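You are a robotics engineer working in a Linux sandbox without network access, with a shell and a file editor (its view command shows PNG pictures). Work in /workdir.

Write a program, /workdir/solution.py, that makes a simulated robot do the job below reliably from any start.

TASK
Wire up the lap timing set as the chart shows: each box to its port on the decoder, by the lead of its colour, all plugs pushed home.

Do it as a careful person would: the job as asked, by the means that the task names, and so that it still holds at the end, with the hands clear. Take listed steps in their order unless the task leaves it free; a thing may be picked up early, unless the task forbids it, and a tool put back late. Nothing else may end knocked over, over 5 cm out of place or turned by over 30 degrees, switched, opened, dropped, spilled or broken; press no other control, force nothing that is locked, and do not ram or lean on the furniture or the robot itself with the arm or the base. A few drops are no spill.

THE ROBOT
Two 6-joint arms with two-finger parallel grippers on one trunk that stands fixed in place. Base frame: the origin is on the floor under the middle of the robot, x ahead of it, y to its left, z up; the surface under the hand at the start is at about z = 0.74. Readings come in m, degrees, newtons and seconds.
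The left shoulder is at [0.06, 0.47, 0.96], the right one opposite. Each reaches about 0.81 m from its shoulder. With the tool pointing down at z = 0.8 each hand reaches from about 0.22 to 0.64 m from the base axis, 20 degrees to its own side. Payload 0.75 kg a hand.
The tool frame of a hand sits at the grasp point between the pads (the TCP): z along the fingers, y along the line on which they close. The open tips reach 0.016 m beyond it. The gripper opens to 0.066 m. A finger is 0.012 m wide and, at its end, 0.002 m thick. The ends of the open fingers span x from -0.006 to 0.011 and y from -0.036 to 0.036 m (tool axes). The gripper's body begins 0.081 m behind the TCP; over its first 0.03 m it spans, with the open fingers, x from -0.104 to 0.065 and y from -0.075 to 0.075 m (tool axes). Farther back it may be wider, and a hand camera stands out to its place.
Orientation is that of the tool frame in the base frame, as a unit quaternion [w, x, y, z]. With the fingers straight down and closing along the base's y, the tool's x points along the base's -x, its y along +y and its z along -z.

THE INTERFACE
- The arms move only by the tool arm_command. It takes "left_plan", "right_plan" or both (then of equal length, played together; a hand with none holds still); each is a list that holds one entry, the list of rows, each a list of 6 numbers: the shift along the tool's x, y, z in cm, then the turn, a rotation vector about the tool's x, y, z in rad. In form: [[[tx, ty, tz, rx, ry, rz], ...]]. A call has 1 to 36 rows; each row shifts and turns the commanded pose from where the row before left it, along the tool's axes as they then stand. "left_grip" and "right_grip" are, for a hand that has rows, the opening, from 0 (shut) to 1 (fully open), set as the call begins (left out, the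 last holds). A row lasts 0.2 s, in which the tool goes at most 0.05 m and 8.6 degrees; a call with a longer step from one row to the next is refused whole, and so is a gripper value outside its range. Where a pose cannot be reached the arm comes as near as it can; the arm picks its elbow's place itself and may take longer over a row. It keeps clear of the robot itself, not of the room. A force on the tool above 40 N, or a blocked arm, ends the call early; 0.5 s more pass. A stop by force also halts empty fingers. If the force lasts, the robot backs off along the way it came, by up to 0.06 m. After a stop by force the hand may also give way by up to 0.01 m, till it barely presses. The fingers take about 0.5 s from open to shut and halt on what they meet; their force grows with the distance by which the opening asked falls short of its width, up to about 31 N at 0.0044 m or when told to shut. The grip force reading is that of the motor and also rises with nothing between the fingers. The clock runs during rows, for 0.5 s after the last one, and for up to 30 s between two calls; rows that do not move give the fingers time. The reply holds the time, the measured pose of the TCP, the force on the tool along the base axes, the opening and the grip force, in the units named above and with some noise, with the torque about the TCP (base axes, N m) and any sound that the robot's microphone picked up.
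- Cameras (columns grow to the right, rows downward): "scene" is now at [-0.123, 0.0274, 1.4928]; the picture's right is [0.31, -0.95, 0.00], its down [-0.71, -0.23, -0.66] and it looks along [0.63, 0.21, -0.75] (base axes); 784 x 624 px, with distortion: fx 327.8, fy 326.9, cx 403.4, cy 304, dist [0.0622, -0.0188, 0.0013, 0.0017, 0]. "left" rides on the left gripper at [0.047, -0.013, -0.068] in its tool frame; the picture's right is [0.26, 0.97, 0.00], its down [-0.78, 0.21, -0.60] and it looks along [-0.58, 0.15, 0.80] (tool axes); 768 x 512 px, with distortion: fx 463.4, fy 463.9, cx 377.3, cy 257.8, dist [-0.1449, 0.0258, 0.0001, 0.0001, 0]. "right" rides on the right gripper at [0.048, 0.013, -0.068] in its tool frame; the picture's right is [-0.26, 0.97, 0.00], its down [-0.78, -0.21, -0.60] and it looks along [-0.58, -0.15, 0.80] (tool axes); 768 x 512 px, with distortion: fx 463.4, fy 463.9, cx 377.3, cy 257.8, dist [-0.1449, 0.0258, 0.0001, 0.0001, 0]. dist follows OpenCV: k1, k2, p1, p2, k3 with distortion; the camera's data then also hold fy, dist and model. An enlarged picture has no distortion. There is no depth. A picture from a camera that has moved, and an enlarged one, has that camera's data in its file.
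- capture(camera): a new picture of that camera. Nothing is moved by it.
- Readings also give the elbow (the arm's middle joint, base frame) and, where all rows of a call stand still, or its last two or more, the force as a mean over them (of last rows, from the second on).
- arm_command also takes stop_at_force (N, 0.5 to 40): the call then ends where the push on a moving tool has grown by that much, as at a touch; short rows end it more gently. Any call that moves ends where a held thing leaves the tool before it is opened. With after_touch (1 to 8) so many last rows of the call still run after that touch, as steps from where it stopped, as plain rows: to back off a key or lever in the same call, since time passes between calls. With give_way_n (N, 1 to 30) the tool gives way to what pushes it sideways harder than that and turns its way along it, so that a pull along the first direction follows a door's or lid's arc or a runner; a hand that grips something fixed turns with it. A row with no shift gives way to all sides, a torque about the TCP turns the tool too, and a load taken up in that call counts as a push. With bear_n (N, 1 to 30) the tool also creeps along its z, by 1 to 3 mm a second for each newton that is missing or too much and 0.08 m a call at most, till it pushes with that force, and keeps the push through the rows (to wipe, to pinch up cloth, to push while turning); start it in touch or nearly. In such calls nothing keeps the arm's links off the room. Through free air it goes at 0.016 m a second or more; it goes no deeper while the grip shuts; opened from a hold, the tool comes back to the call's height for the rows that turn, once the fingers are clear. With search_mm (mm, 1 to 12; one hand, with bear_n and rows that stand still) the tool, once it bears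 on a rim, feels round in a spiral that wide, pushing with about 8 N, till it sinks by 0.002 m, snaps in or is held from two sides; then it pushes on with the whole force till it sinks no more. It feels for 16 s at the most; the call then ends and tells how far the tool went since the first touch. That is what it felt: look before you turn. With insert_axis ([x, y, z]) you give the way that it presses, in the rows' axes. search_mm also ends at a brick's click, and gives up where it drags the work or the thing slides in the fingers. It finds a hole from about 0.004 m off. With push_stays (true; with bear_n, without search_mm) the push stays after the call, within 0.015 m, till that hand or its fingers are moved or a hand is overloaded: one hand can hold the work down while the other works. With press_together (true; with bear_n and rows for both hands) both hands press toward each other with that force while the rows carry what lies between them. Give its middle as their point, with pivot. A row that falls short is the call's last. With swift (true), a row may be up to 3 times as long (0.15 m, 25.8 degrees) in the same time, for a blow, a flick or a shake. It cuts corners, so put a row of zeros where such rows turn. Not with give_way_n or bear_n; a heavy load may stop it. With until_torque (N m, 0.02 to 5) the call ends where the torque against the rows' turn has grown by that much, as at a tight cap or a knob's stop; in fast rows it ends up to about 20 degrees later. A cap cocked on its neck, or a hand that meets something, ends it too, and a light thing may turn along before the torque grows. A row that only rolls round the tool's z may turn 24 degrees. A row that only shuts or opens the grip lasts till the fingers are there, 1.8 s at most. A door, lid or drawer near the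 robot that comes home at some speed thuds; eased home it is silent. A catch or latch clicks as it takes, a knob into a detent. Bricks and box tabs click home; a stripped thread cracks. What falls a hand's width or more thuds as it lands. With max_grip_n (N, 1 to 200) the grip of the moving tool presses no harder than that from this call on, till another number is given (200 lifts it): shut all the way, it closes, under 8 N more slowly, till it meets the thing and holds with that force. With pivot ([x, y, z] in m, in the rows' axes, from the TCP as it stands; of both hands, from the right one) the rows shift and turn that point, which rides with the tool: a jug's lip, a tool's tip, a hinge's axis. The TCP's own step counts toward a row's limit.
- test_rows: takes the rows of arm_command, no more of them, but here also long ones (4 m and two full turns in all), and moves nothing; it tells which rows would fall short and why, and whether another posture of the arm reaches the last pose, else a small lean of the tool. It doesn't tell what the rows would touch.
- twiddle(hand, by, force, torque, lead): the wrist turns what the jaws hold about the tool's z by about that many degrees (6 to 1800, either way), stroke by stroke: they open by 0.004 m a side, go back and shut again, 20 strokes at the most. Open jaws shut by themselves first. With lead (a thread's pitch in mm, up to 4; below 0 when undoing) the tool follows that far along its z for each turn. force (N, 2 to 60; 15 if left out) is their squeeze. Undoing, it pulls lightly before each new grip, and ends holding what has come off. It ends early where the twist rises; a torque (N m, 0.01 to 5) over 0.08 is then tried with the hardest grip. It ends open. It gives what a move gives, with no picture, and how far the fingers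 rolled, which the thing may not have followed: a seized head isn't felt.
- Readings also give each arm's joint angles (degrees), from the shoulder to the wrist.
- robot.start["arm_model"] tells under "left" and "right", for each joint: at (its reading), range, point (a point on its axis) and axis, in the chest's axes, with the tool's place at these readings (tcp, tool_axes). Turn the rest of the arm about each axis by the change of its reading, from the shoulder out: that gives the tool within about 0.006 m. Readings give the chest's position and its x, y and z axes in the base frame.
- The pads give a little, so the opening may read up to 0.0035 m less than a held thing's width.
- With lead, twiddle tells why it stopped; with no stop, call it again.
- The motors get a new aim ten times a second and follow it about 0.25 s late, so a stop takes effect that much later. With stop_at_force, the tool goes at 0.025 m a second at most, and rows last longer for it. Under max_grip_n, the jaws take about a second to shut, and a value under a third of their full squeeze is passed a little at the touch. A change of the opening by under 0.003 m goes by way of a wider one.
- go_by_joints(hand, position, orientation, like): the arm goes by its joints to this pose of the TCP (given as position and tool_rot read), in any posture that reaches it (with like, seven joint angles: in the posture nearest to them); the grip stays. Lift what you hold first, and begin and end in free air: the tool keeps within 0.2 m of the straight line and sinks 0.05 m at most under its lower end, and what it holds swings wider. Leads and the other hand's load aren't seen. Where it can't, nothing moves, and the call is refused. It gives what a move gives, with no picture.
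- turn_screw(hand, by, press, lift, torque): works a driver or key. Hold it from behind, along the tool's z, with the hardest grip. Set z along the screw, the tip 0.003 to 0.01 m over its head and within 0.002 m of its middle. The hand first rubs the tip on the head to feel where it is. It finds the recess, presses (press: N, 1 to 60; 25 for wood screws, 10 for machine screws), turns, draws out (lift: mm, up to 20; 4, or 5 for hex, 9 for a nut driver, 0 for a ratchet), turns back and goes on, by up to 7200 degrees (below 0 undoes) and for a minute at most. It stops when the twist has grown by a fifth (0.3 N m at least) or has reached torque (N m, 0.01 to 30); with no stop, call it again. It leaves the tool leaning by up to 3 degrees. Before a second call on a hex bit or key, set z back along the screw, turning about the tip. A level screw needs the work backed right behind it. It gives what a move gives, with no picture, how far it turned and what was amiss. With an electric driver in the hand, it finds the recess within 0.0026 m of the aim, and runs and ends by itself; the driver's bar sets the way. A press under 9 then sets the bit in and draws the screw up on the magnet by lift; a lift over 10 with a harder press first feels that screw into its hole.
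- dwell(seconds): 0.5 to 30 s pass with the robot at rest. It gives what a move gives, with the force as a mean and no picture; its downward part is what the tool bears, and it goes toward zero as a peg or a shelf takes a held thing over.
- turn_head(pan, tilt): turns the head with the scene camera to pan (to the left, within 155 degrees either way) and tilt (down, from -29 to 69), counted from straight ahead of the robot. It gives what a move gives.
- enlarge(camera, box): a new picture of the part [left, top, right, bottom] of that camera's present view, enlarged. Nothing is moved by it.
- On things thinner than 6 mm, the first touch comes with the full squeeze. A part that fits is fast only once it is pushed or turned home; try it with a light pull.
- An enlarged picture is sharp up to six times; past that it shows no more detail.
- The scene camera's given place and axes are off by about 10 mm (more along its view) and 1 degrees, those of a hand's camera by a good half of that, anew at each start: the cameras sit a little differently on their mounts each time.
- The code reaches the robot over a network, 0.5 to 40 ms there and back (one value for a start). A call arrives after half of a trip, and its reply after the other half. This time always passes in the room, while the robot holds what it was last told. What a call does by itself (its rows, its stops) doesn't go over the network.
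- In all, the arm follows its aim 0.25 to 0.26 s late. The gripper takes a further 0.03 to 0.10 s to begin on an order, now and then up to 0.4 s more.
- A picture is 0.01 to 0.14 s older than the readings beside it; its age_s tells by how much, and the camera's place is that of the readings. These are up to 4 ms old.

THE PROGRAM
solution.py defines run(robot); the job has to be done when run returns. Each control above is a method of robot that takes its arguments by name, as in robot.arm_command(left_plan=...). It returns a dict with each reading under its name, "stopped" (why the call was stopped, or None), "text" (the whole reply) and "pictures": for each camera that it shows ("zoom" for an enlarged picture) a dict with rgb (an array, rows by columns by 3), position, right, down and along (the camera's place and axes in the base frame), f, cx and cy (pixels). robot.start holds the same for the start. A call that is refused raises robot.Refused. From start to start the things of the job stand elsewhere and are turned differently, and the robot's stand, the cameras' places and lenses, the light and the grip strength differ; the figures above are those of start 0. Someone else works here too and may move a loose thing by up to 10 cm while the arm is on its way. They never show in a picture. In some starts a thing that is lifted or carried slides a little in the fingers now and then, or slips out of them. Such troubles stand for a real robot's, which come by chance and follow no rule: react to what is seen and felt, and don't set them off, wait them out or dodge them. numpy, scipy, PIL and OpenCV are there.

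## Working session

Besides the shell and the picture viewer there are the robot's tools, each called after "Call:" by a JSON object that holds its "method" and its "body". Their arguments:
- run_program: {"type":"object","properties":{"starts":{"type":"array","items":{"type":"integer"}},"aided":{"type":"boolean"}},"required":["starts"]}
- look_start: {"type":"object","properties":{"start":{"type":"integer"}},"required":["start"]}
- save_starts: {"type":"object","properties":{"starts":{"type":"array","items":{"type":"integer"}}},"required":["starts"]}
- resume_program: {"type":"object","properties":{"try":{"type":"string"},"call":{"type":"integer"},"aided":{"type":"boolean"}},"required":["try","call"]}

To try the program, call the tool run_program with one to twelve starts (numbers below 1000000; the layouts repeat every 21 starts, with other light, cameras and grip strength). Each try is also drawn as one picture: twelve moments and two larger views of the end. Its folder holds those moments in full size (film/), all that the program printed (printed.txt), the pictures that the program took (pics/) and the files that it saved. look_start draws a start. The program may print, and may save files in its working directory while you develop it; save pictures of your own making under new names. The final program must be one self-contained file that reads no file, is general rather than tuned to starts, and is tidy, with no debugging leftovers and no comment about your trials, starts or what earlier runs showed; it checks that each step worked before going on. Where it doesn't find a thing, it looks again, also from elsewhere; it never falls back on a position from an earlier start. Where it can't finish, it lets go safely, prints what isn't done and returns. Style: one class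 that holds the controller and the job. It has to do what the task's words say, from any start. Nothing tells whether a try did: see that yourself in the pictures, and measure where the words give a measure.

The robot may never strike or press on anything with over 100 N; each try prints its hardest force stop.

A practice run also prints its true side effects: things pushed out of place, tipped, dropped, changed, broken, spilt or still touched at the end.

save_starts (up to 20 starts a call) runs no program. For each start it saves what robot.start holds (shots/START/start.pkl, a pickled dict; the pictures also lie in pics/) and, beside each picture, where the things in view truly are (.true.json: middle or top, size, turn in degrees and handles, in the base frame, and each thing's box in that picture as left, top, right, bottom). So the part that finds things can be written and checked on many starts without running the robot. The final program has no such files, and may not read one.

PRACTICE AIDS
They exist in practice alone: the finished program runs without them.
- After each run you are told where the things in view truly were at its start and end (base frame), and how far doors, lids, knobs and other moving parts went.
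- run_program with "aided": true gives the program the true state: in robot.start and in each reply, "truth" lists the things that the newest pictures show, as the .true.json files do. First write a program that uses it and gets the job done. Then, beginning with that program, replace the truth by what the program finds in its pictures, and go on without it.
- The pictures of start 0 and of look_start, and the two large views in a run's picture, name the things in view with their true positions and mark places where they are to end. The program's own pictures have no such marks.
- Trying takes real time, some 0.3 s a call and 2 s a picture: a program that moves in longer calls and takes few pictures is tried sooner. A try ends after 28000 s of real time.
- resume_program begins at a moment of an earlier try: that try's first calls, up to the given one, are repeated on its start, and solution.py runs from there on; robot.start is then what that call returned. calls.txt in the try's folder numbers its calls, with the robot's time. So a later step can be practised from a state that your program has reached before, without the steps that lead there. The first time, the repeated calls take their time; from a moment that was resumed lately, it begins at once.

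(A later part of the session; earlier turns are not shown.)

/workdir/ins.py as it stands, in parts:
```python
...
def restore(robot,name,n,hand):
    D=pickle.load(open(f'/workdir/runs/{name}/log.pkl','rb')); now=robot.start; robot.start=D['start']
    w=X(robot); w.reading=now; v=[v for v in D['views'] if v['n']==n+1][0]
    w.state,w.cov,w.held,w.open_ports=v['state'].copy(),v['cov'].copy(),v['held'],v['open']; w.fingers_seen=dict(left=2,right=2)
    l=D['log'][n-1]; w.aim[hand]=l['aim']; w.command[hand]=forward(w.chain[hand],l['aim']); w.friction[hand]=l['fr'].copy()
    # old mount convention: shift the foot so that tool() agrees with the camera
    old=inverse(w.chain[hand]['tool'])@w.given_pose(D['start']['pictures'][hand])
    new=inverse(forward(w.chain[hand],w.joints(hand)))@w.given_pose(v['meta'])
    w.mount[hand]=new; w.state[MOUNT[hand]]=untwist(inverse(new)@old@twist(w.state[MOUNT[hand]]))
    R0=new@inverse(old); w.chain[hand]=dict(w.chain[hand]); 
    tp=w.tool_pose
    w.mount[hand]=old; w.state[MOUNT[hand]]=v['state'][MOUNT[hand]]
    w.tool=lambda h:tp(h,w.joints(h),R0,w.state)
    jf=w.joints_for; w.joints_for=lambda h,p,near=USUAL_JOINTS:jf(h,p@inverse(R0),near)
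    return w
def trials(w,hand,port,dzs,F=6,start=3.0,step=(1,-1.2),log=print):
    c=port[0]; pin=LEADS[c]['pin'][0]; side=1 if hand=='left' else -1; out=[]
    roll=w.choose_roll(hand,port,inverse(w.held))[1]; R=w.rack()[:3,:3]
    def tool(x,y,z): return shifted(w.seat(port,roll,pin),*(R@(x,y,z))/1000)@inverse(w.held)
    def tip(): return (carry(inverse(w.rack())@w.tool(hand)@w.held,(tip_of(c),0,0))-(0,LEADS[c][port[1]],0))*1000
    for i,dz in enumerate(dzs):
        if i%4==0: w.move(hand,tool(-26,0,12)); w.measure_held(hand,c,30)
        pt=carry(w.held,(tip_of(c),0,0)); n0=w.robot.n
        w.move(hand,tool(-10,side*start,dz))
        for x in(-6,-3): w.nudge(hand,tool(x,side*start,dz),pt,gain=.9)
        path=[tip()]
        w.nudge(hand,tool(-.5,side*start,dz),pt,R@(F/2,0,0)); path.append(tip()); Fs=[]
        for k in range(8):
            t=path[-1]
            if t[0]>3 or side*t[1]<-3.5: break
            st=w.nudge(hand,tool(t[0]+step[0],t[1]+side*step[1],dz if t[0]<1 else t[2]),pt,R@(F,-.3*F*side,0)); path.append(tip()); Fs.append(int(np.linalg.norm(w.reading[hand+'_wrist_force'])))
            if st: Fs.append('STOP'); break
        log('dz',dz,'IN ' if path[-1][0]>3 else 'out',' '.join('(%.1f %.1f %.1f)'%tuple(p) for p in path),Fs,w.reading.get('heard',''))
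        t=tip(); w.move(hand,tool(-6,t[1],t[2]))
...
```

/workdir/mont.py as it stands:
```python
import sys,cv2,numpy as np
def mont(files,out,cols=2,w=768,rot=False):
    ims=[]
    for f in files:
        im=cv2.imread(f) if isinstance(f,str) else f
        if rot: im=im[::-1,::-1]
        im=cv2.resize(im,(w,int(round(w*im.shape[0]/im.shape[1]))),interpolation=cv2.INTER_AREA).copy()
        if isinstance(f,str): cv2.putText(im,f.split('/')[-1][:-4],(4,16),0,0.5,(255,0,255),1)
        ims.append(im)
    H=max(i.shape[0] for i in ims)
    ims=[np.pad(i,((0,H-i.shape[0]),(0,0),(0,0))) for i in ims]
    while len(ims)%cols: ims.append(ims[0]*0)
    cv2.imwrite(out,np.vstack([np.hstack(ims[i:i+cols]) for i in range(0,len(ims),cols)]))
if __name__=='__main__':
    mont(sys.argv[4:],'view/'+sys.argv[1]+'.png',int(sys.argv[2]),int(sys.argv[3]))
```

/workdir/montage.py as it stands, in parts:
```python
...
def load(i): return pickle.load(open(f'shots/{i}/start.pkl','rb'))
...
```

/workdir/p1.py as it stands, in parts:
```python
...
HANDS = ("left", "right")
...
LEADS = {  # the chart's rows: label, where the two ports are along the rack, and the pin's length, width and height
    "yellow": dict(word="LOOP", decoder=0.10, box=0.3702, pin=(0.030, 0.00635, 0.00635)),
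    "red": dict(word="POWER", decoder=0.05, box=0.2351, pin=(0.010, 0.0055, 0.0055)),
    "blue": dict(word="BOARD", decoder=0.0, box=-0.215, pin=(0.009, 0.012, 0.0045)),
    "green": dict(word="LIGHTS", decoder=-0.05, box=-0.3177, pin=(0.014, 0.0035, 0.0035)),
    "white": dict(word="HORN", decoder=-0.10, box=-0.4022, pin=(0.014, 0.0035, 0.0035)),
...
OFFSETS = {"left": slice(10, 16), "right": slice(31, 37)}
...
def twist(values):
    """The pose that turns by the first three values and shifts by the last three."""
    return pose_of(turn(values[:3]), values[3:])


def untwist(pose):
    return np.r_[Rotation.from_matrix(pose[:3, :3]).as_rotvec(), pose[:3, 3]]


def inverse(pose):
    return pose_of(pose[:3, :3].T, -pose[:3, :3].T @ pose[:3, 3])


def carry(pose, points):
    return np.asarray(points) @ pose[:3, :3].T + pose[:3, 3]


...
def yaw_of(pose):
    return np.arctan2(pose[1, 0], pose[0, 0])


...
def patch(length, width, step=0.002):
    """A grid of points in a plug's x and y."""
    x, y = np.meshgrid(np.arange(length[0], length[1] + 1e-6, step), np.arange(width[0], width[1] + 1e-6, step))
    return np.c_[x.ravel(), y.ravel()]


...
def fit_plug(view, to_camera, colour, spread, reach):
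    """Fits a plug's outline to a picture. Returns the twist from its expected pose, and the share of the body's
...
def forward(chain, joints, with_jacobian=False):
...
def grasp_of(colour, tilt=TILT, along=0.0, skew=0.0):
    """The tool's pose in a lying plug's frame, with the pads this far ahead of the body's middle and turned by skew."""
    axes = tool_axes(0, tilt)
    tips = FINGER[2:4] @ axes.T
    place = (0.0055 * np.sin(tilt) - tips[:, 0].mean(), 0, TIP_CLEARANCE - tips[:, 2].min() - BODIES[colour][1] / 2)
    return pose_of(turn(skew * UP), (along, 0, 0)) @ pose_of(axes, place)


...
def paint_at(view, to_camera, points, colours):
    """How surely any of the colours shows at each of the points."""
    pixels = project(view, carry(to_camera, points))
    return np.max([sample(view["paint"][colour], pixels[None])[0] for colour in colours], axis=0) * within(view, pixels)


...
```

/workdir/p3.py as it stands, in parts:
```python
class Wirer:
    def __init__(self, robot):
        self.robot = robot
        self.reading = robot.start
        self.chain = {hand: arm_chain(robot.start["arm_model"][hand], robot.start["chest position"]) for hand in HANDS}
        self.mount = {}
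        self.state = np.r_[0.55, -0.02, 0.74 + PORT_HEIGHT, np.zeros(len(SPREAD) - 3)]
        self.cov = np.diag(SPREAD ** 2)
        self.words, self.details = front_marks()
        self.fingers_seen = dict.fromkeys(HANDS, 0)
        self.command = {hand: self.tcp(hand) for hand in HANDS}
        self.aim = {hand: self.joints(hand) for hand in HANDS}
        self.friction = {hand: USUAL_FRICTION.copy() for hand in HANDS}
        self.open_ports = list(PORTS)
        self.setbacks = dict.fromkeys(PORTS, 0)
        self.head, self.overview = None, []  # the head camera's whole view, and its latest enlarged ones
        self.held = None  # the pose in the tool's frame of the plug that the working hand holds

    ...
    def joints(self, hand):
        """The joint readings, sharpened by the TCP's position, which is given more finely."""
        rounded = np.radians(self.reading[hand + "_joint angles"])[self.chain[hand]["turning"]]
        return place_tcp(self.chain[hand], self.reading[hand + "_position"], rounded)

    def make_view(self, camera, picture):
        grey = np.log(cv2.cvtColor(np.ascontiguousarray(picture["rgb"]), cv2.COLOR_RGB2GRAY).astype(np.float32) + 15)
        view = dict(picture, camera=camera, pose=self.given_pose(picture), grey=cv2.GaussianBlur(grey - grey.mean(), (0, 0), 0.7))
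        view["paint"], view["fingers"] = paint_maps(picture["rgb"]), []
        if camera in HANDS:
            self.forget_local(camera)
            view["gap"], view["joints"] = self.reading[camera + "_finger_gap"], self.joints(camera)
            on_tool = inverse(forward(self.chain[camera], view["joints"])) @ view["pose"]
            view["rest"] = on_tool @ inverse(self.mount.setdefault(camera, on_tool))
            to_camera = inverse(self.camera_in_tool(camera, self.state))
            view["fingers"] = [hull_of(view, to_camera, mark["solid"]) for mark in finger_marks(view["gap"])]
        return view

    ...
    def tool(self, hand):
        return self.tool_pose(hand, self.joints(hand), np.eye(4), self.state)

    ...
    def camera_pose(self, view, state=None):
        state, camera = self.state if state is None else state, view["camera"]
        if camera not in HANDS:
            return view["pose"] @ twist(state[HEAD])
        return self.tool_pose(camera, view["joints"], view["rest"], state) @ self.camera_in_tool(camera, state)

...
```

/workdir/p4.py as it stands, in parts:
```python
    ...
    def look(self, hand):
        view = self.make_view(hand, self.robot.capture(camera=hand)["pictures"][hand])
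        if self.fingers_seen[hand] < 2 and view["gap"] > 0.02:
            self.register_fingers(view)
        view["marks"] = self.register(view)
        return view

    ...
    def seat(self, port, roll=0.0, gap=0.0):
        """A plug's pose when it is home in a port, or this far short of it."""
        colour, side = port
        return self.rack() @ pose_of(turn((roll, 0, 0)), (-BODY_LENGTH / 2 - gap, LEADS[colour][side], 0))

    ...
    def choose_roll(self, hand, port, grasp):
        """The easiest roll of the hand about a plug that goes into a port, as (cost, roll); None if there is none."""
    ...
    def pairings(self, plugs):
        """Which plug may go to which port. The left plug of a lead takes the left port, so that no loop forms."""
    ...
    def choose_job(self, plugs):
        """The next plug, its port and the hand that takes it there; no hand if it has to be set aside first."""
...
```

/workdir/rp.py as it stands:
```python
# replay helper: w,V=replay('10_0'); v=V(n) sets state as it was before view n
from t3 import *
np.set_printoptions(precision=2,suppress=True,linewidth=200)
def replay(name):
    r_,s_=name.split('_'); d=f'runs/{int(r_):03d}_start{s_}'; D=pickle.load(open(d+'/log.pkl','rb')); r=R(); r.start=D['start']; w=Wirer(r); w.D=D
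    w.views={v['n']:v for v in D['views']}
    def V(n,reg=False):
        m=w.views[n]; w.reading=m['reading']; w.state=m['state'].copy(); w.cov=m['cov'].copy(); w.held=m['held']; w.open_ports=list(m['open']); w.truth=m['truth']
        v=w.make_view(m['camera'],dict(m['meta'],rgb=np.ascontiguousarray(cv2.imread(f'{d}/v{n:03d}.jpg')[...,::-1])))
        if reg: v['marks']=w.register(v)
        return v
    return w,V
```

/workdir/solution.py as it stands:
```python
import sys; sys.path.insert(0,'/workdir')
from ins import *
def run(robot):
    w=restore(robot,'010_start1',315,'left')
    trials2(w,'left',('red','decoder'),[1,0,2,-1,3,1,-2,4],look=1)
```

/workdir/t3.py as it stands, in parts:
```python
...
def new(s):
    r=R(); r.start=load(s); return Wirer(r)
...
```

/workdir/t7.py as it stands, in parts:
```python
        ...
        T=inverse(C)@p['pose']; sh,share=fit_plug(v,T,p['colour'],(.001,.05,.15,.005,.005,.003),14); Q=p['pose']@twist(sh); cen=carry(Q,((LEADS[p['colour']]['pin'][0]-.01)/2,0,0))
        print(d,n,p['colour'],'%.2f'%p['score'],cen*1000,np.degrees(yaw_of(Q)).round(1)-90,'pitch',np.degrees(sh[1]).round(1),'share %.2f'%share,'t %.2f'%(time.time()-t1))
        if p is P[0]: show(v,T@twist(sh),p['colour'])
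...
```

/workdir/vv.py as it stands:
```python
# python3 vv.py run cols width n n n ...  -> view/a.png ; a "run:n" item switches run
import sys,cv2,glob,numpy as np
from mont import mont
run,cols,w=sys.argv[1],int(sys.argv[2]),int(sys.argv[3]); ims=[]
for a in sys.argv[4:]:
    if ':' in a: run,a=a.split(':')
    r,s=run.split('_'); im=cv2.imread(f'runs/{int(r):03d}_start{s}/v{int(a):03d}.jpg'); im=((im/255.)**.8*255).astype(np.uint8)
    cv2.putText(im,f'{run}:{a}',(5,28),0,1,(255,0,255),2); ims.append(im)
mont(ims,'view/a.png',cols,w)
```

```bash
cd /workdir; cat > dev.py <<'EOF'
"""Development wrapper: logs calls, keeps views, prints short traces."""
import pickle, time, traceback
import numpy as np, cv2
SRC=''.join(open('/workdir/'+f).read() for f in('p1.py','p3.py','p4.py'))
exec(compile(SRC,'core','exec'))
np.set_printoptions(precision=1,suppress=True,linewidth=200)
_print=print
class Spy:
    def __init__(s,r,log,start=None): s.r=r; s.start=start or r.start; s.Refused=r.Refused; s.n=0; s.log=log; s.truth=None
    def __getattr__(s,name):
        def f(**kw):
            try: rep=getattr(s.r,name)(**kw)
            except s.Refused as e:
                s.n+=1; s.log.append(dict(n=s.n,call=name,kw=kw,rep={'text':'REFUSED '+str(e)})); s.owner.t('REFUSED',name,e); s.owner.events.append('refused'); raise
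            s.n+=1
            if rep.get('truth'): s.truth=rep['truth']
            s.log.append(dict(n=s.n,call=name,kw=kw,rep={k:v for k,v in rep.items() if k!='pictures'}))
            return rep
        return f
class Dev(Wirer):
    def __init__(s,robot,resume=None):
        s.log=[]; s.lines=open('trace.txt','w'); s.views=[]; s.brief=[]; s.events=[]
        snap=pickle.load(open('/workdir/runs/%s/snap%03d.pkl'%resume,'rb')) if resume else None
        super().__init__(Spy(robot,s.log,snap and snap['start'])); s.robot.owner=s
        if snap:
            s.__dict__.update(snap['dict']); s.robot.n=resume[1]; s.resumed=True
        global print
        print=lambda *a,**k:(s.t('PRINT',*a),None if 'file' in k or ' end: ' in str(a[0]) else _print(*a),s.events.append(str(a[0]).split(': ')[-1][:38].replace('the ','').replace(' ','_')))
    def t(s,*a): _print(s.robot.n,*a,file=s.lines,flush=True)
    def snap(s):
        d={k:v for k,v in s.__dict__.items() if k not in('robot','log','lines','views','overview','words','details','brief','events','head')}
        d['head']={k:v for k,v in s.head.items() if k not in('paint','grey')}
        d['reading']={k:v for k,v in s.reading.items() if k!='pictures'}
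        pickle.dump(dict(dict=d,start={k:v for k,v in s.robot.start.items() if k!='pictures'}),open('snap%03d.pkl'%s.robot.n,'wb'))
    def survey(s):
        s.snap(); super().survey()
    def make_view(s,camera,picture):
        v=super().make_view(camera,picture)
        s.views.append(dict(n=s.robot.n,camera=camera,meta={k:x for k,x in picture.items() if k!='rgb'},reading={k:x for k,x in s.reading.items() if k not in('pictures','truth')},state=s.state.copy(),cov=s.cov.copy(),held=s.held,open=list(s.open_ports),truth=s.robot.truth,mount=dict(s.mount)))
        cv2.imwrite(f'v{s.robot.n:03d}.jpg',picture['rgb'][...,::-1],[1,96]); return v
    def look(s,hand):
        v=super().look(hand); s.t('  look marks',v['marks']); return v
    def send(s,hand,rows,**o):
        r=super().send(hand,rows,**o)
        if r: s.t('    TROUBLE',r); s.events.append('stop')
        if s.reading.get('heard'): s.t('    heard',s.reading['heard'])
        return r
    def drive(s,hand,goals,**o):
        q0=s.joints(hand); fr=s.friction[hand].copy()
        try: super().drive(hand,goals,**o)
        finally:
            q=s.joints(hand); ch=s.chain[hand]; A,B=forward(ch,q),forward(ch,goals[-1])
            s.log[-1].update(hand=hand,q0=q0,goals=goals,q=q,aim=s.aim[hand].copy(),fr=fr)
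            s.t('    drive',hand[0],np.round(B[:3,3]*1000).astype(int),'err',(A-B)[:3,3]*1000,'rot %.1f'%np.degrees(np.linalg.norm(untwist(inverse(B)@A)[:3])),'q',np.round(np.degrees(q)).astype(int),'dq',np.degrees(q-goals[-1])[3:],'F',s.reading[hand+'_wrist_force'],s.reading['stopped'] or '')
    def spot_plug(s,view,plug,reach):
        p=super().spot_plug(view,plug,reach); s.t('  spot',p['pose'][:3,3]*1000,'yaw %.0f pitch %.0f'%(np.degrees(yaw_of(p['pose'])),np.degrees(np.arcsin(p['pose'][2,0]))),s.true(p['colour'],p['pose'])); return p
    def true(s,c,pose):
        T=[t for t in s.robot.truth or [] if t['name']==c+' plug']
        if not T: return ''
        cen=carry(pose,((LEADS[c]['pin'][0]-.01)/2,0,0)); t=min(T,key=lambda t:np.linalg.norm(cen-t['centre']))
        return 'TRUTH err %s yaw %.0f tilt %s'%((cen-t['centre'])*1000,(t['yaw']+270)%360-180,t.get('tilt'))
    def measure_held(s,hand,colour):
        b=s.held; r=super().measure_held(hand,colour); d=untwist(inverse(b)@s.held)
        s.t('  held sitting,hooked',r,np.degrees(d[:3]),d[3:]*1000,'gap',s.reading[hand+'_finger_gap'],s.true(colour,s.tool(hand)@s.held))
        if r[1]: s.events.append('hook')
        return r
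    def grip(s,hand,gap):
        g=super().grip(hand,gap); s.t('  grip',gap,g); return g
    def press(s,hand,port,roll,place,force):
        tip=super().press(hand,port,roll,place,force)
        s.t('      press',np.array(place)*1000,force,'->',tip*1000,'F',s.reading[hand+'_wrist_force']); return tip
    def feel(s,hand,port,roll,height):
        r=super().feel(hand,port,roll,height); s.t('  FEEL h',height*1000,'roll %.0f'%np.degrees(roll),r and round(r*1000,1))
        if r is None: s.events.append('nocatch')
        return r
    def push_home(s,hand,port,roll,touch):
        ok=super().push_home(hand,port,roll,touch); s.t('  PUSH',ok,s.tip(hand,port)*1000)
        if not ok: s.events.append('miss')
        return ok
    def lift(s,hand,colour,covered):
        if covered: s.t('  COVERED'); s.events.append('covered')
        super().lift(hand,colour,covered)
    def shortfall(s,hand,port,roll):
        g=super().shortfall(hand,port,roll); s.t('  SHORTFALL',port,hand,g and round(g*1000,1)); s.gaps.append('-' if g is None else '%.1f'%(g*1000)); return g
    def reseat(s,*a): s.brief.append('RESEAT'); super().reseat(*a)
    def scout(s): s.brief.append('SCOUT'); s.t('SCOUT'); return super().scout()
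    def inspect(s):
        s.snap(); s.t('INSPECT'); s.gaps=[]; s.events=[]; n=s.robot.n; super().inspect(); s.brief.append(f"{n}:gaps[{' '.join(s.gaps)}]{''.join('+'+e for e in s.events)}")
    def loose_plugs(s,views):
        P=super().loose_plugs(views); s.t('SURVEY',[v['marks'] for v in views],' '.join('%s(%d,%d,%d|%.1f)'%(p['colour'][0],*(p['pose'][:2,3]*1000),np.degrees(yaw_of(p['pose'])),p['score']) for p in sorted(P,key=lambda p:-p['pose'][1,3]))); return P
    def choose_mover(s,plug,port):
        r=super().choose_mover(plug,port); s.t('MOVER',r[0],np.degrees(r[1][:2]),np.degrees(r[1][2])); return r
    def choose_spot(s,pose,port,holds):
        r=super().choose_spot(pose,port,holds); s.t('  SPOT',r[0][:2,3]*1000,round(np.degrees(yaw_of(r[0])))); return r
    def work(s,plug,port,hand):
        s.events=[]; n=s.robot.n; s.t('JOB',port,hand,plug['pose'][:2,3]*1000,round(np.degrees(yaw_of(plug['pose']))))
        super().work(plug,port,hand); s.brief.append(f"{n}:{port[0][0]}{port[1][0]}{(hand or 'shift')[0].upper()}{'!' if hand and port in s.open_ports else ''}{''.join('+'+e for e in s.events)}")
        if s.robot.n>s.limit: raise RuntimeError('too many calls')
    limit=1500; resumed=False
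    def prepare(s):
        if s.resumed: return
        super().prepare(); s.t('RACK',s.state[:3]*1000,np.degrees(s.state[3]),s.fingers_seen,[np.degrees(s.state[OFFSETS[h]]) for h in HANDS])
        if s.events: s.brief.append('prep+'+'+'.join(s.events))
    def go(s,what=None):
        t0=time.process_time()
        try: (what or Dev.run)(s)
        except Exception: _print(traceback.format_exc()[-700:]); s.t(traceback.format_exc())
        finally:
            _print(' '.join(s.brief),'| calls',s.robot.n,'cpu %.0f'%(time.process_time()-t0),'t',s.reading.get('time_s')); s.t('BRIEF',' '.join(s.brief))
            pickle.dump(dict(log=s.log,views=s.views,start={k:v for k,v in s.robot.start.items()},state=s.state),open('log.pkl','wb'))
EOF
cat > devsol.py <<'EOF'
import sys; sys.path.insert(0,'/workdir')
import dev
def run(robot): dev.Dev(robot).go()
EOF
cp devsol.py solution.py
sed -i "s/w.truth=m\['truth'\]/w.truth=m['truth']; w.mount=dict(m.get('mount',w.mount))/" rp.py
cat t3.py | head -30
cat > fake.py <<'EOF'
from t3 import *
exec(open('p1.py').read()+open('p3.py').read()+open('p4.py').read())
w=new(0); w.state,w.cov=pickle.load(open('w0.pkl','rb'))
for h in HANDS:
    for p in w.open_ports: print(h,p,w.choose_roll(h,p,grasp_of(p[0])))
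w.overview=[]
for n,m in((2,0),(1,.36),(3,-.36)):
    v=V(w,'009_start0',n); v['middle']=(.38,m); w.overview.append(v)
t=time.time(); P=w.loose_plugs(w.overview); print(len(P),time.time()-t); j=w.choose_job(P); print(j,time.time()-t)
for p,port in w.pairings(P):
    t=time.time(); r=w.choose_mover(p,port); print(port,p['pose'][:2,3],r[0],r[1][:2],time.time()-t)
EOF
python3 fake.py
```

```text
import pickle,glob,time,numpy as np
exec(open('p1.py').read()+open('p3.py').read()+open('p4.py').read())
from montage import load
np.set_printoptions(precision=3,suppress=True,linewidth=200)
class R: pass
def new(s):
    r=R(); r.start=load(s); return Wirer(r)
def V(w,d,n):
    f=glob.glob(f'runs/{d}/{n:02d}_*.pkl')[0]; r=pickle.load(open(f,'rb')); w.reading=r['state']; cam=f.split('/')[-1][3:-4].split('_')[0]
    return w.make_view(cam,list(r['pictures'].values())[0])
if __name__=='__main__':
    for s in range(12):
        w=new(s); t=time.time(); print(s,[w.register(V(w,f'009_start{s}',n)) for n in(2,1,3)],w.state[:3],np.degrees(w.state[3]).round(1),np.degrees(w.state[4:7]),w.state[7:10],round(time.time()-t,1))
    w=new(0); [w.register(V(w,'009_start0',n)) for n in(2,1,3)]
    for h,ns in(('left',range(18,30)),('right',range(44,56))):
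        t=time.time(); print([w.register(V(w,'006_start0',n)) for n in ns],time.time()-t)
        print(np.degrees(w.state[OFFSETS[h]]),np.degrees(w.state[MOUNT[h]][:3]),w.mount[h][:3,:3]@w.state[MOUNT[h]][3:]*1000,w.state[FOOT[h]]*1000,w.state[RACK])
left ('yellow', 'decoder') (np.float64(0.0), np.float64(0.0))
left ('yellow', 'box') (np.float64(0.02617993877991494), np.float64(0.17453292519943295))
left ('red', 'decoder') (np.float64(0.0), np.float64(0.0))
left ('red', 'box') (np.float64(0.0), np.float64(0.0))
left ('blue', 'decoder') (np.float64(0.0), np.float64(0.0))
left ('blue', 'box') None
left ('green', 'decoder') (np.float64(0.02617993877991494), np.float64(-0.17453292519943295))
left ('green', 'box') None
left ('white', 'decoder') (np.float64(0.08923790319425404), np.float64(-0.3490658503988659))
left ('white', 'box') None
right ('yellow', 'decoder') None
right ('yellow', 'box') None
right ('red', 'decoder') None
right ('red', 'box') None
right ('blue', 'decoder') None
right ('blue', 'box') (np.float64(0.0), np.float64(0.0))
right ('green', 'decoder') (np.float64(0.02598919955868456), np.float64(0.0))
right ('green', 'box') (np.float64(0.0), np.float64(0.0))
right ('white', 'decoder') (np.float64(0.0), np.float64(0.0))
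right ('white', 'box') (np.float64(0.0), np.float64(0.0))
10 0.24361634254455566
({'colour': 'green', 'score': np.float32(1.4476271), 'pose': array([[ 0.998, -0.07 ,  0.   ,  0.465],
       [ 0.07 ,  0.998,  0.   , -0.241],
       [ 0.   ,  0.   ,  1.   ,  0.747],
       [ 0.   ,  0.   ,  0.   ,  1.   ]])}, ('green', 'box'), 'right') 0.7412643432617188
('yellow', 'box') [0.477 0.197] left (np.float64(0.6981317007977318), 0.0) 0.9279448986053467
('yellow', 'decoder') [0.458 0.136] left (np.float64(0.6981317007977318), 0.0) 0.9978103637695312
('red', 'decoder') [0.398 0.365] left (np.float64(0.6981317007977318), 0.0) 1.1421115398406982
('red', 'box') [0.384 0.427] left (np.float64(0.3490658503988659), 0.0) 1.3211488723754883
('blue', 'box') [ 0.406 -0.132] right (np.float64(0.6981317007977318), 0.0) 1.1204841136932373
('blue', 'decoder') [ 0.39 -0.07] right (np.float64(0.6981317007977318), 0.0) 1.3368792533874512
('green', 'box') [ 0.465 -0.241] right (np.float64(0.6981317007977318), 0.0) 0.873917818069458
('green', 'decoder') [ 0.453 -0.179] right (np.float64(0.6981317007977318), 0.0) 1.011124849319458
('white', 'decoder') [0.449 0.073] right (np.float64(0.6981317007977318), 0.0) 0.7443523406982422
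('white', 'box') [0.469 0.013] right (np.float64(0.6981317007977318), 0.0) 0.6343066692352295
```

Call:
{"method": "run_program", "body": {"starts": [0,1], "aided": true}}

```text
start 0: the program ran to its end; ended at 1580 s after 1148 calls; force stops 3, the hardest at 40 N; side effects: none; picture: runs/016_start0/film.png
truly, at the start (base frame, m): yellow lead middle [0.354, 0.204, 0.743]; yellow plug middle [0.48, 0.197, 0.747], turned -108.0 degrees; yellow plug middle [0.46, 0.136, 0.747], turned -108.0 degrees; red lead middle [0.273, 0.373, 0.742]; red plug middle [0.376, 0.428, 0.747], turned -78.0 degrees; red plug middle [0.389, 0.366, 0.747], turned -78.0 degrees; blue lead middle [0.282, -0.127, 0.743]; blue plug middle [0.383, -0.069, 0.746], turned -76.0 degrees; blue plug middle [0.399, -0.131, 0.746], turned -77.0 degrees; green lead middle [0.342, -0.228, 0.743]; green plug middle [0.449, -0.177, 0.747], turned -79.0 degrees; green plug middle [0.46, -0.239, 0.747], turned -80.0 degrees; white lead middle [0.344, 0.011, 0.743]; white plug middle [0.444, 0.075, 0.747], turned -73.0 degrees; white plug middle [0.462, 0.014, 0.747], turned -73.0 degrees
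truly, at the end (base frame, m): yellow lead middle [0.416, 0.284, 0.763]; yellow plug middle [0.525, 0.42, 0.785], turned -90.0 degrees; yellow plug middle [0.525, 0.15, 0.785], turned -90.0 degrees; red lead middle [0.407, 0.193, 0.759]; red plug middle [0.515, 0.285, 0.785], turned -90.0 degrees; red plug middle [0.514, 0.1, 0.784], turned -90.0 degrees; blue lead middle [0.41, -0.062, 0.759]; blue plug middle [0.514, 0.05, 0.786], turned -90.0 degrees; blue plug middle [0.514, -0.165, 0.785], turned -91.0 degrees; green lead middle [0.413, -0.13, 0.772]; green plug middle [0.516, 0.0, 0.785], turned -89.0 degrees; green plug middle [0.516, -0.268, 0.785], turned -91.0 degrees; white lead middle [0.42, -0.196, 0.769]; white plug middle [0.517, -0.05, 0.785], turned -89.0 degrees; white plug middle [0.515, -0.352, 0.785], turned -91.0 degrees
Not done: the red lead is not plugged home in the box.
Not done: the blue lead is not plugged home in the box.
44:gbR 72:ydL 114:wbR 144:wdR!+stop+fell_short_of_its_way 152:wdR 182:gdR+stop 212:bbR!+plug_is_not_where_it_was_seen 221:rdL 251:rbL 279:ybL 322:bdL!+covered+hook+stop+force_on_tool_passed_its_limit 343:bbR!+hook+stop+force_on_tool_passed_its_limit 364:bbR 396:bdL+covered+hook 429:gaps[- - 0.1 0.3 0.4 1.3 1.2 - 0.2 0.7] SCOUT 484:rbS+there_is_no_place_to_lay_plug SCOUT 515:ybS+there_is_no_place_to_lay_plug SCOUT 546:bbS+there_is_no_place_to_lay_plug SCOUT 576:rbS+there_is_no_place_to_lay_plug SCOUT 607:ybS+there_is_no_place_to_lay_plug SCOUT 638:bbS+there_is_no_place_to_lay_plug SCOUT 669:rbS+there_is_no_place_to_lay_plug SCOUT 700:ybS+there_is_no_place_to_lay_plug SCOUT 731:bbS+there_is_no_place_to_lay_plug SCOUT 762:rbS+there_is_no_place_to_lay_plug SCOUT 793:ybS+there_is_no_place_to_lay_plug SCOUT 823:bbS+there_is_no_place_to_lay_plug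 SCOUT 854:rbS+there_is_no_place_to_lay_plug SCOUT 884:ybS+there_is_no_place_to_lay_plug SCOUT 915:gaps[- 0.2 0.0 0.4 0.4 0.7 1.4 - - 0.5] SCOUT 969:gbS+there_is_no_place_to_lay_plug SCOUT 1000:gbS+there_is_no_place_to_lay_plug SCOUT 1031:gbS+there_is_no_place_to_lay_plug SCOUT 1062:gbS+there_is_no_place_to_lay_plug SCOUT 1093:gbS+there_is_no_place_to_lay_plug SCOUT 1124:gaps[0.7 - 0.1 0.3 0.3 1.5 1.3 - 0.4 0.9] | calls 1148 cpu 275 t 1580.4

start 1: the program ran to its end; ended at 1527 s after 1099 calls; force stops 0; side effects: none; picture: runs/016_start1/film.png
truly, at the start (base frame, m): yellow lead middle [0.338, 0.115, 0.743]; yellow plug middle [0.434, 0.197, 0.747], turned -64.0 degrees; yellow plug middle [0.462, 0.139, 0.747], turned -64.0 degrees; red lead middle [0.341, 0.308, 0.743]; red plug middle [0.439, 0.372, 0.747], turned -73.0 degrees; red plug middle [0.457, 0.311, 0.747], turned -73.0 degrees; blue lead middle [0.347, -0.282, 0.743]; blue plug middle [0.448, -0.236, 0.746], turned -72.0 degrees; blue plug middle [0.467, -0.297, 0.746], turned -72.0 degrees; green lead middle [0.254, -0.375, 0.74]; green plug middle [0.37, -0.359, 0.747], turned -97.0 degrees; green plug middle [0.363, -0.42, 0.747], turned -97.0 degrees; white lead middle [0.342, -0.128, 0.743]; white plug middle [0.449, -0.078, 0.747], turned -81.0 degrees; white plug middle [0.46, -0.141, 0.747], turned -81.0 degrees
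truly, at the end (base frame, m): yellow lead middle [0.417, 0.183, 0.761]; yellow plug middle [0.525, 0.32, 0.785], turned -90.0 degrees; yellow plug middle [0.525, 0.05, 0.785], turned -90.0 degrees; red lead middle [0.407, 0.088, 0.76]; red plug middle [0.515, 0.185, 0.785], turned -89.0 degrees; red plug middle [0.514, 0.0, 0.785], turned -89.0 degrees; blue lead middle [0.41, -0.152, 0.758]; blue plug middle [0.514, -0.051, 0.785], turned -89.0 degrees; blue plug middle [0.514, -0.264, 0.785], turned -92.0 degrees; green lead middle [0.417, -0.233, 0.761]; green plug middle [0.517, -0.1, 0.785], turned -90.0 degrees; green plug middle [0.517, -0.368, 0.785], turned -90.0 degrees; white lead middle [0.425, -0.3, 0.759]; white plug middle [0.516, -0.15, 0.785], turned -90.0 degrees; white plug middle [0.517, -0.452, 0.785], turned -90.0 degrees
Not done: the green lead is not plugged home in the box.
Not done: the blue lead is not plugged home in the box.
Not done: the green lead is not plugged home in the decoder.
Not done: the blue lead is not plugged home in the decoder.
46:ydL 84:bbR 113:rdL 145:bdR+nocatch+nocatch 201:ybL 237:rbL 270:wbR 299:wdR 337:gdR 367:gbR 396:gaps[-0.4 0.1 -0.0 - -0.3 - 0.8 - - 0.8] 423:wbS+there_is_no_place_to_lay_plug 426:wbS+there_is_no_place_to_lay_plug 429:wbS+plug_is_not_where_it_was_seen 440:wbS+there_is_no_place_to_lay_plug 443:wbS+there_is_no_place_to_lay_plug SCOUT 474:bbS+there_is_no_place_to_lay_plug SCOUT 505:bdS+there_is_no_place_to_lay_plug SCOUT 535:gdS+there_is_no_place_to_lay_plug SCOUT 566:bbR!+plug_is_not_where_it_was_seen SCOUT 605:bdS+there_is_no_place_to_lay_plug SCOUT 636:bbS+there_is_no_place_to_lay_plug SCOUT 667:gdS+there_is_no_place_to_lay_plug SCOUT 698:bdS+there_is_no_place_to_lay_plug SCOUT 729:bbS+there_is_no_place_to_lay_plug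 SCOUT 760:gdS+there_is_no_place_to_lay_plug SCOUT 791:bdS+there_is_no_place_to_lay_plug SCOUT 822:bbS+there_is_no_place_to_lay_plug SCOUT 853:gdR!+plug_is_not_where_it_was_seen SCOUT 890:bdS+there_is_no_place_to_lay_plug SCOUT 921:gdR!+plug_is_not_where_it_was_seen SCOUT 958:bbS+there_is_no_place_to_lay_plug SCOUT 989:gdS+there_is_no_place_to_lay_plug SCOUT 1020:gaps[-0.4 -0.0 0.1 -0.2 -0.2 - 0.9 - - 1.0] SCOUT 1075:gaps[-0.4 0.1 0.1 -0.3 - - 0.7 - - 0.9] | calls 1099 cpu 262 t 1527.0
```

```bash
cd /workdir; grep -n "SHORTFALL\|INSPECT" runs/016_start0/trace.txt | head -12; grep -n "SHORTFALL\|INSPECT" runs/016_start1/trace.txt | head -12; sed -n '/^144 JOB/,/^182 JOB/p' runs/016_start0/trace.txt | cut -c1-200
```

```text
481:429 INSPECT
484:431   SHORTFALL ('yellow', 'box') left None
487:433   SHORTFALL ('red', 'box') left None
490:435   SHORTFALL ('yellow', 'decoder') left 0.1
493:437   SHORTFALL ('red', 'decoder') left 0.3
496:439   SHORTFALL ('blue', 'decoder') left 0.4
500:443   SHORTFALL ('white', 'box') right 1.3
503:445   SHORTFALL ('green', 'box') right 1.2
506:447   SHORTFALL ('blue', 'box') right None
509:449   SHORTFALL ('white', 'decoder') right 0.2
512:451   SHORTFALL ('green', 'decoder') right 0.7
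977:915 INSPECT
441:396 INSPECT
444:398   SHORTFALL ('yellow', 'box') left -0.4
447:400   SHORTFALL ('red', 'box') left 0.1
450:402   SHORTFALL ('yellow', 'decoder') left -0.0
454:406   SHORTFALL ('white', 'box') right None
457:408   SHORTFALL ('green', 'box') right -0.3
460:410   SHORTFALL ('blue', 'box') right None
463:412   SHORTFALL ('white', 'decoder') right 0.8
466:414   SHORTFALL ('green', 'decoder') right None
469:416   SHORTFALL ('blue', 'decoder') right None
472:418   SHORTFALL ('red', 'decoder') right 0.8
1070:1020 INSPECT
144 JOB ('white', 'decoder') right [413.  -39.8] 72
145     TROUBLE fell short of its way
145     drive r [411 -52 842] err [ -20.2 -142.6   70.6] rot 28.9 q [ 40   2 132  80  -1  98] dq [ 22.3 -24.5  -9.7] F [-8.8, -7.7, 3.1] 
145 PRINT white lead, decoder end: the right arm: fell short of its way
146   grip 0.027 0.0271
147     drive r [ 377 -205  947] err [4.4 2.  4.8] rot 0.9 q [ 41  -6 133 147  -4  30] dq [-4.1  0.   4. ] F [9.0, 9.0, -1.2] 
148     drive r [ 340 -470 1000] err [-0.2  3.8  2.5] rot 1.2 q [ 16 -35 142 147 -43  55] dq [-0.2  0.3  1. ] F [2.2, 0.6, -9.6] 
152 SURVEY [30, 10, 9] r(382,426,20|1.4) r(396,364,12|1.4) y(476,198,-12|1.4) w(413,-39,72|1.3) b(396,-118,4|1.0) b(405,-130,12|1.1) g(452,-178,8|1.4)
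152 JOB ('white', 'decoder') right [413.  -39.9] 72
153     drive r [411 -52 842] err [  1.5 -11.5 -15.6] rot 2.5 q [ 42  31 101  56  24 108] dq [-1.4  0.3  1.2] F [-5.7, -6.1, 5.0] 
154   look marks 0
154   spot [411.3 -39.4 745.2] yaw 79 pitch 4 TRUTH err [ 2.6 -1.5 -1.7] yaw 80 tilt 90
155     drive r [412 -51 794] err [ 3.7 -0.8 -0.4] rot 0.5 q [41 38 98 69 27 88] dq [-1.1  0.   1.2] F [-11.0, -8.2, 6.5] 
156   look marks 0
156   spot [411.5 -39.5 746.1] yaw 79 pitch 1 TRUTH err [ 2.9 -1.6 -0.8] yaw 80 tilt 90
157     drive r [412 -51 773] err [ 0.6 -1.5  1.5] rot 0.4 q [41 41 98 73 26 82] dq [-1.6  0.3  1.3] F [1.6, -1.6, 4.1] 
158     drive r [413 -51 759] err [-1.8 -2.9 -1.3] rot 0.8 q [41 43 98 77 26 78] dq [-1.4  0.4  1.3] F [-7.1, -8.0, 6.8] 
159   grip 0.0 0.0123
160     drive r [410 -54 846] err [-0.1 -2.3 -8.5] rot 0.7 q [ 41  32  98  56  31 101] dq [ 0.1 -0.1 -0.5] F [-0.1, -0.7, -8.6] 
161   look marks 0
161   held sitting,hooked (np.True_, False) [ 0.   0.  -0.3] [0.9 0.  0. ] gap 0.0123 TRUTH err [ 2.9 -0.9 -0.1] yaw 79 tilt 89
162     drive r [466 -52 801] err [-2.1  1.9  3.6] rot 0.3 q [ 56  45  80 132 -42  93] dq [ 0.9 -0.4 -0.8] F [-9.3, -13.7, 6.1] 
163   look marks 13
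163   held sitting,hooked (np.True_, False) [ 0.  0. -0.] [0.5 0.2 0. ] gap 0.0123 TRUTH err [ 2.7 -0.9  0.1] yaw 0 tilt 89
164     drive r [482 -54 789] err [-2.2 -1.9 -2.5] rot 0.4 q [ 54  48  77 132 -40  92] dq [-0.1 -0.1  0.5] F [-9.9, -13.7, 5.3] 
165     drive r [485 -53 789] err [0.3 0.1 1.1] rot 0.4 q [ 54  48  76 132 -40  92] dq [-0.  -0.   0.3] F [-11.8, -16.5, 5.3] 
166     drive r [488 -53 789] err [ 0.4  0.2 -0.1] rot 0.2 q [ 53  48  75 132 -40  91] dq [-0.  -0.   0.2] F [-11.9, -16.3, 4.4] 
167       press [ 0.  -1.2  0.3] (3, 0, 0) -> [ 0.3 -2.6  0.6] F [-14.9, -16.7, 4.8]
168       press [ 1.3 -1.4  0.3] (6, 1.8, 0) -> [2.2 0.4 1.2] F [-14.1, -15.4, 2.3]
168   FEEL h 0.3 roll 0 0.3
169       press [3.2 0.4 1.2] (9, 0, 0) -> [6.4 0.5 1.1] F [-15.9, -12.1, 3.3]
170       press [7.4 0.5 1.1] (np.int64(9), 0, 0) -> [8.2 0.6 0.8] F [-19.7, -16.7, 3.9]
171       press [9.2 0.6 0.8] (np.int64(9), 0, 0) -> [9.4 0.7 0.9] F [-18.9, -11.7, 6.2]
172       press [10.4  0.7  0.9] (np.int64(9), 0, 0) -> [9.6 0.7 0.9] F [-19.1, -11.5, 4.4]
173     heard snap
173       press [10.6  0.7  0.9] (np.int64(12), 0, 0) -> [12.7  0.9  0.7] F [-22.1, -17.2, 3.7]
174       press [13.2  0.9  0.7] (12, 0, 0) -> [14.1  0.8  0.6] F [-24.9, -19.1, 4.0]
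175       press [14.1  0.8  0.6] (0, 0, 0) -> [14.   0.7  0.5] F [-1.9, 2.8, 1.3]
175   PUSH True [14.   0.7  0.5]
176   grip 0.027 0.0273
177     drive r [489 -52 824] err [-2.2 -1.4 -9.6] rot 0.7 q [ 53  46  75 136 -43  87] dq [-0.1  0.4  0.4] F [12.3, 15.0, -8.6] 
178     drive r [ 340 -470 1000] err [-2.4 -0.1 10.5] rot 2.2 q [ 16 -37 142 147 -44  54] dq [ 0.2 -0.4  0.3] F [10.8, 3.3, 2.4] 
182 SURVEY [28, 10, 11] r(383,427,16|1.4) r(396,365,12|1.4) y(476,198,-12|1.4) b(396,-116,0|1.2) b(404,-132,8|1.0) g(453,-177,12|1.4)
182 JOB ('green', 'decoder') right [ 453.  -177.9] 12
```

```bash
cd /workdir; python3 vv.py 16_0 3 520 431 433 447 443 16_1:406 410 414 416 418
```

```text
(no output)
```

View /workdir/view/a.png

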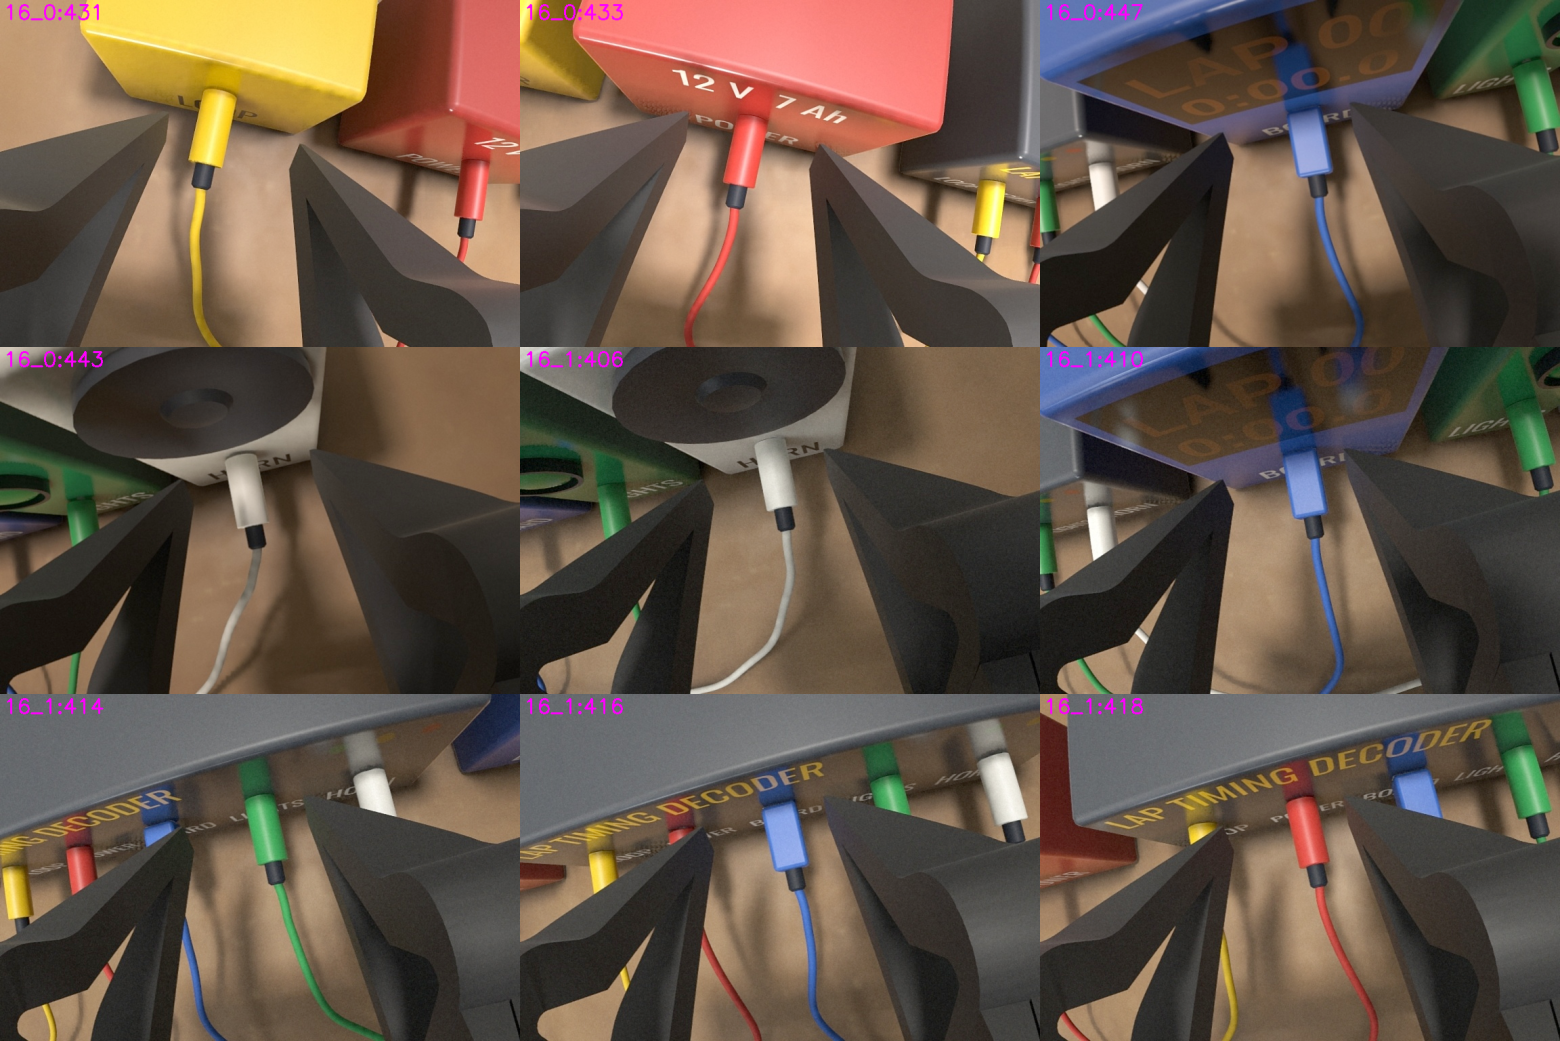

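```bash
cd /workdir; cat > k7.py <<'EOF'
from rp import *
import re,sys
for name in sys.argv[1:]:
    w,V=replay(name); r_,s_=name.split('_')
    L=[l for l in open(f'runs/{int(r_):03d}_start{s_}/trace.txt') if 'SHORTFALL' in l][:10]
    for l in L:
        n=int(l.split()[0]); port=eval(re.search(r"\(.*\)",l).group(0)); colour=port[0]; view=V(n,True)
        to_camera = inverse(w.camera_pose(view)) @ w.seat(port)
        shift, share = fit_plug(view, to_camera, colour, IN_PORT, 14)
        boot = np.insert(patch((-0.023, -0.017), (-0.002, 0.002), 0.001), 2, 0.003, axis=1)
        xs=np.arange(-.030,-.008,.001)
        top=[paint_at(view,to_camera,np.array([(x,y,0.004) for y in(-.002,0,.002)]),['black']).mean() for x in xs]
        col=[paint_at(view,to_camera,np.array([(x,y,0.006) for y in(-.002,0,.002)]),[colour]).mean() for x in xs]
        f=lambda v:''.join(str(min(9,int(a*10))) for a in v)
        print(n,port,view['marks'],'share %.2f'%share,shift[3:]*1000,'boot %.2f'%paint_at(view, to_camera @ twist(shift), boot, ["black"]).mean(),f(top),f(col))
EOF
python3 k7.py 16_0 16_1
```

```text
431 ('yellow', 'box') 4 share 0.76 [-0.06 -0.1   1.44] boot 0.24 0000044333333450000000 6666600000000008878888
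433 ('red', 'box') 3 share 0.74 [-0.14  0.03 -0.22] boot 0.19 0000014233333451000000 6666650000000007666666
435 ('yellow', 'decoder') 4 share 0.88 [-0.15 -0.16 -0.93] boot 0.31 0000006444544550000000 6666620000000005666666
437 ('red', 'decoder') 7 share 0.86 [-0.29 -0.35 -1.03] boot 0.39 0112285555455570000000 6666700000000036666666
439 ('blue', 'decoder') 8 share 0.77 [-0.43 -0.17 -1.26] boot 0.32 0000064444455550000000 6666743333323239999999
443 ('white', 'box') 4 share 0.77 [-1.33  0.89  0.23] boot 1.00 0000699999999800000000 0000000000000099999999
445 ('green', 'box') 7 share 0.72 [-1.17  0.07 -0.27] boot 0.33 0000144454455400000000 6666400000000199999999
447 ('blue', 'box') 7 share 0.59 [-0.23  1.23 -4.38] boot 0.20 0000004333333330000000 6666665444443459999999
449 ('white', 'decoder') 9 share 0.96 [-0.24  0.08 -0.9 ] boot 0.17 0000012222222210000000 4566600000000009999999
451 ('green', 'decoder') 9 share 0.86 [-0.68 -0.11 -0.52] boot 0.24 0000033333333300000000 3456600000000099999999
398 ('yellow', 'box') 4 share 0.63 [ 0.42 -0.3   0.74] boot 0.36 0000009444444440000000 6665510000000007898899
400 ('red', 'box') 5 share 0.79 [-0.08 -0.4  -0.3 ] boot 0.29 0000047333333455000000 6666750000000009999999
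402 ('yellow', 'decoder') 9 share 0.93 [-0.18 -0.26 -0.27] boot 0.22 0000034333333340000000 6666620000000007777777
406 ('white', 'box') 4 share 0.62 [0.02 0.39 1.46] boot 0.45 0000028555444440000000 6666700000000009999999
408 ('green', 'box') 7 share 0.58 [ 0.08  0.16 -1.02] boot 0.35 0000007444544550000000 6776660000000009999999
410 ('blue', 'box') 9 share 0.56 [-0.13  1.48 -4.5 ] boot 0.28 0000007333333340000000 6666662343333359999999
412 ('white', 'decoder') 9 share 0.91 [-0.76  0.32 -0.55] boot 0.16 0000052222322200000000 6666400000000069999999
414 ('green', 'decoder') 10 share 0.66 [0.28 0.   0.19] boot 0.25 0000006443443430000000 6666660000000009999999
416 ('blue', 'decoder') 8 share 0.67 [-0.27 -0.15 -2.16] boot 0.24 0000052232233320000000 3335514333444399999999
418 ('red', 'decoder') 9 share 0.74 [-0.99 -0.32  0.1 ] boot 0.38 1111384444445550000000 6666600000000099999999
```

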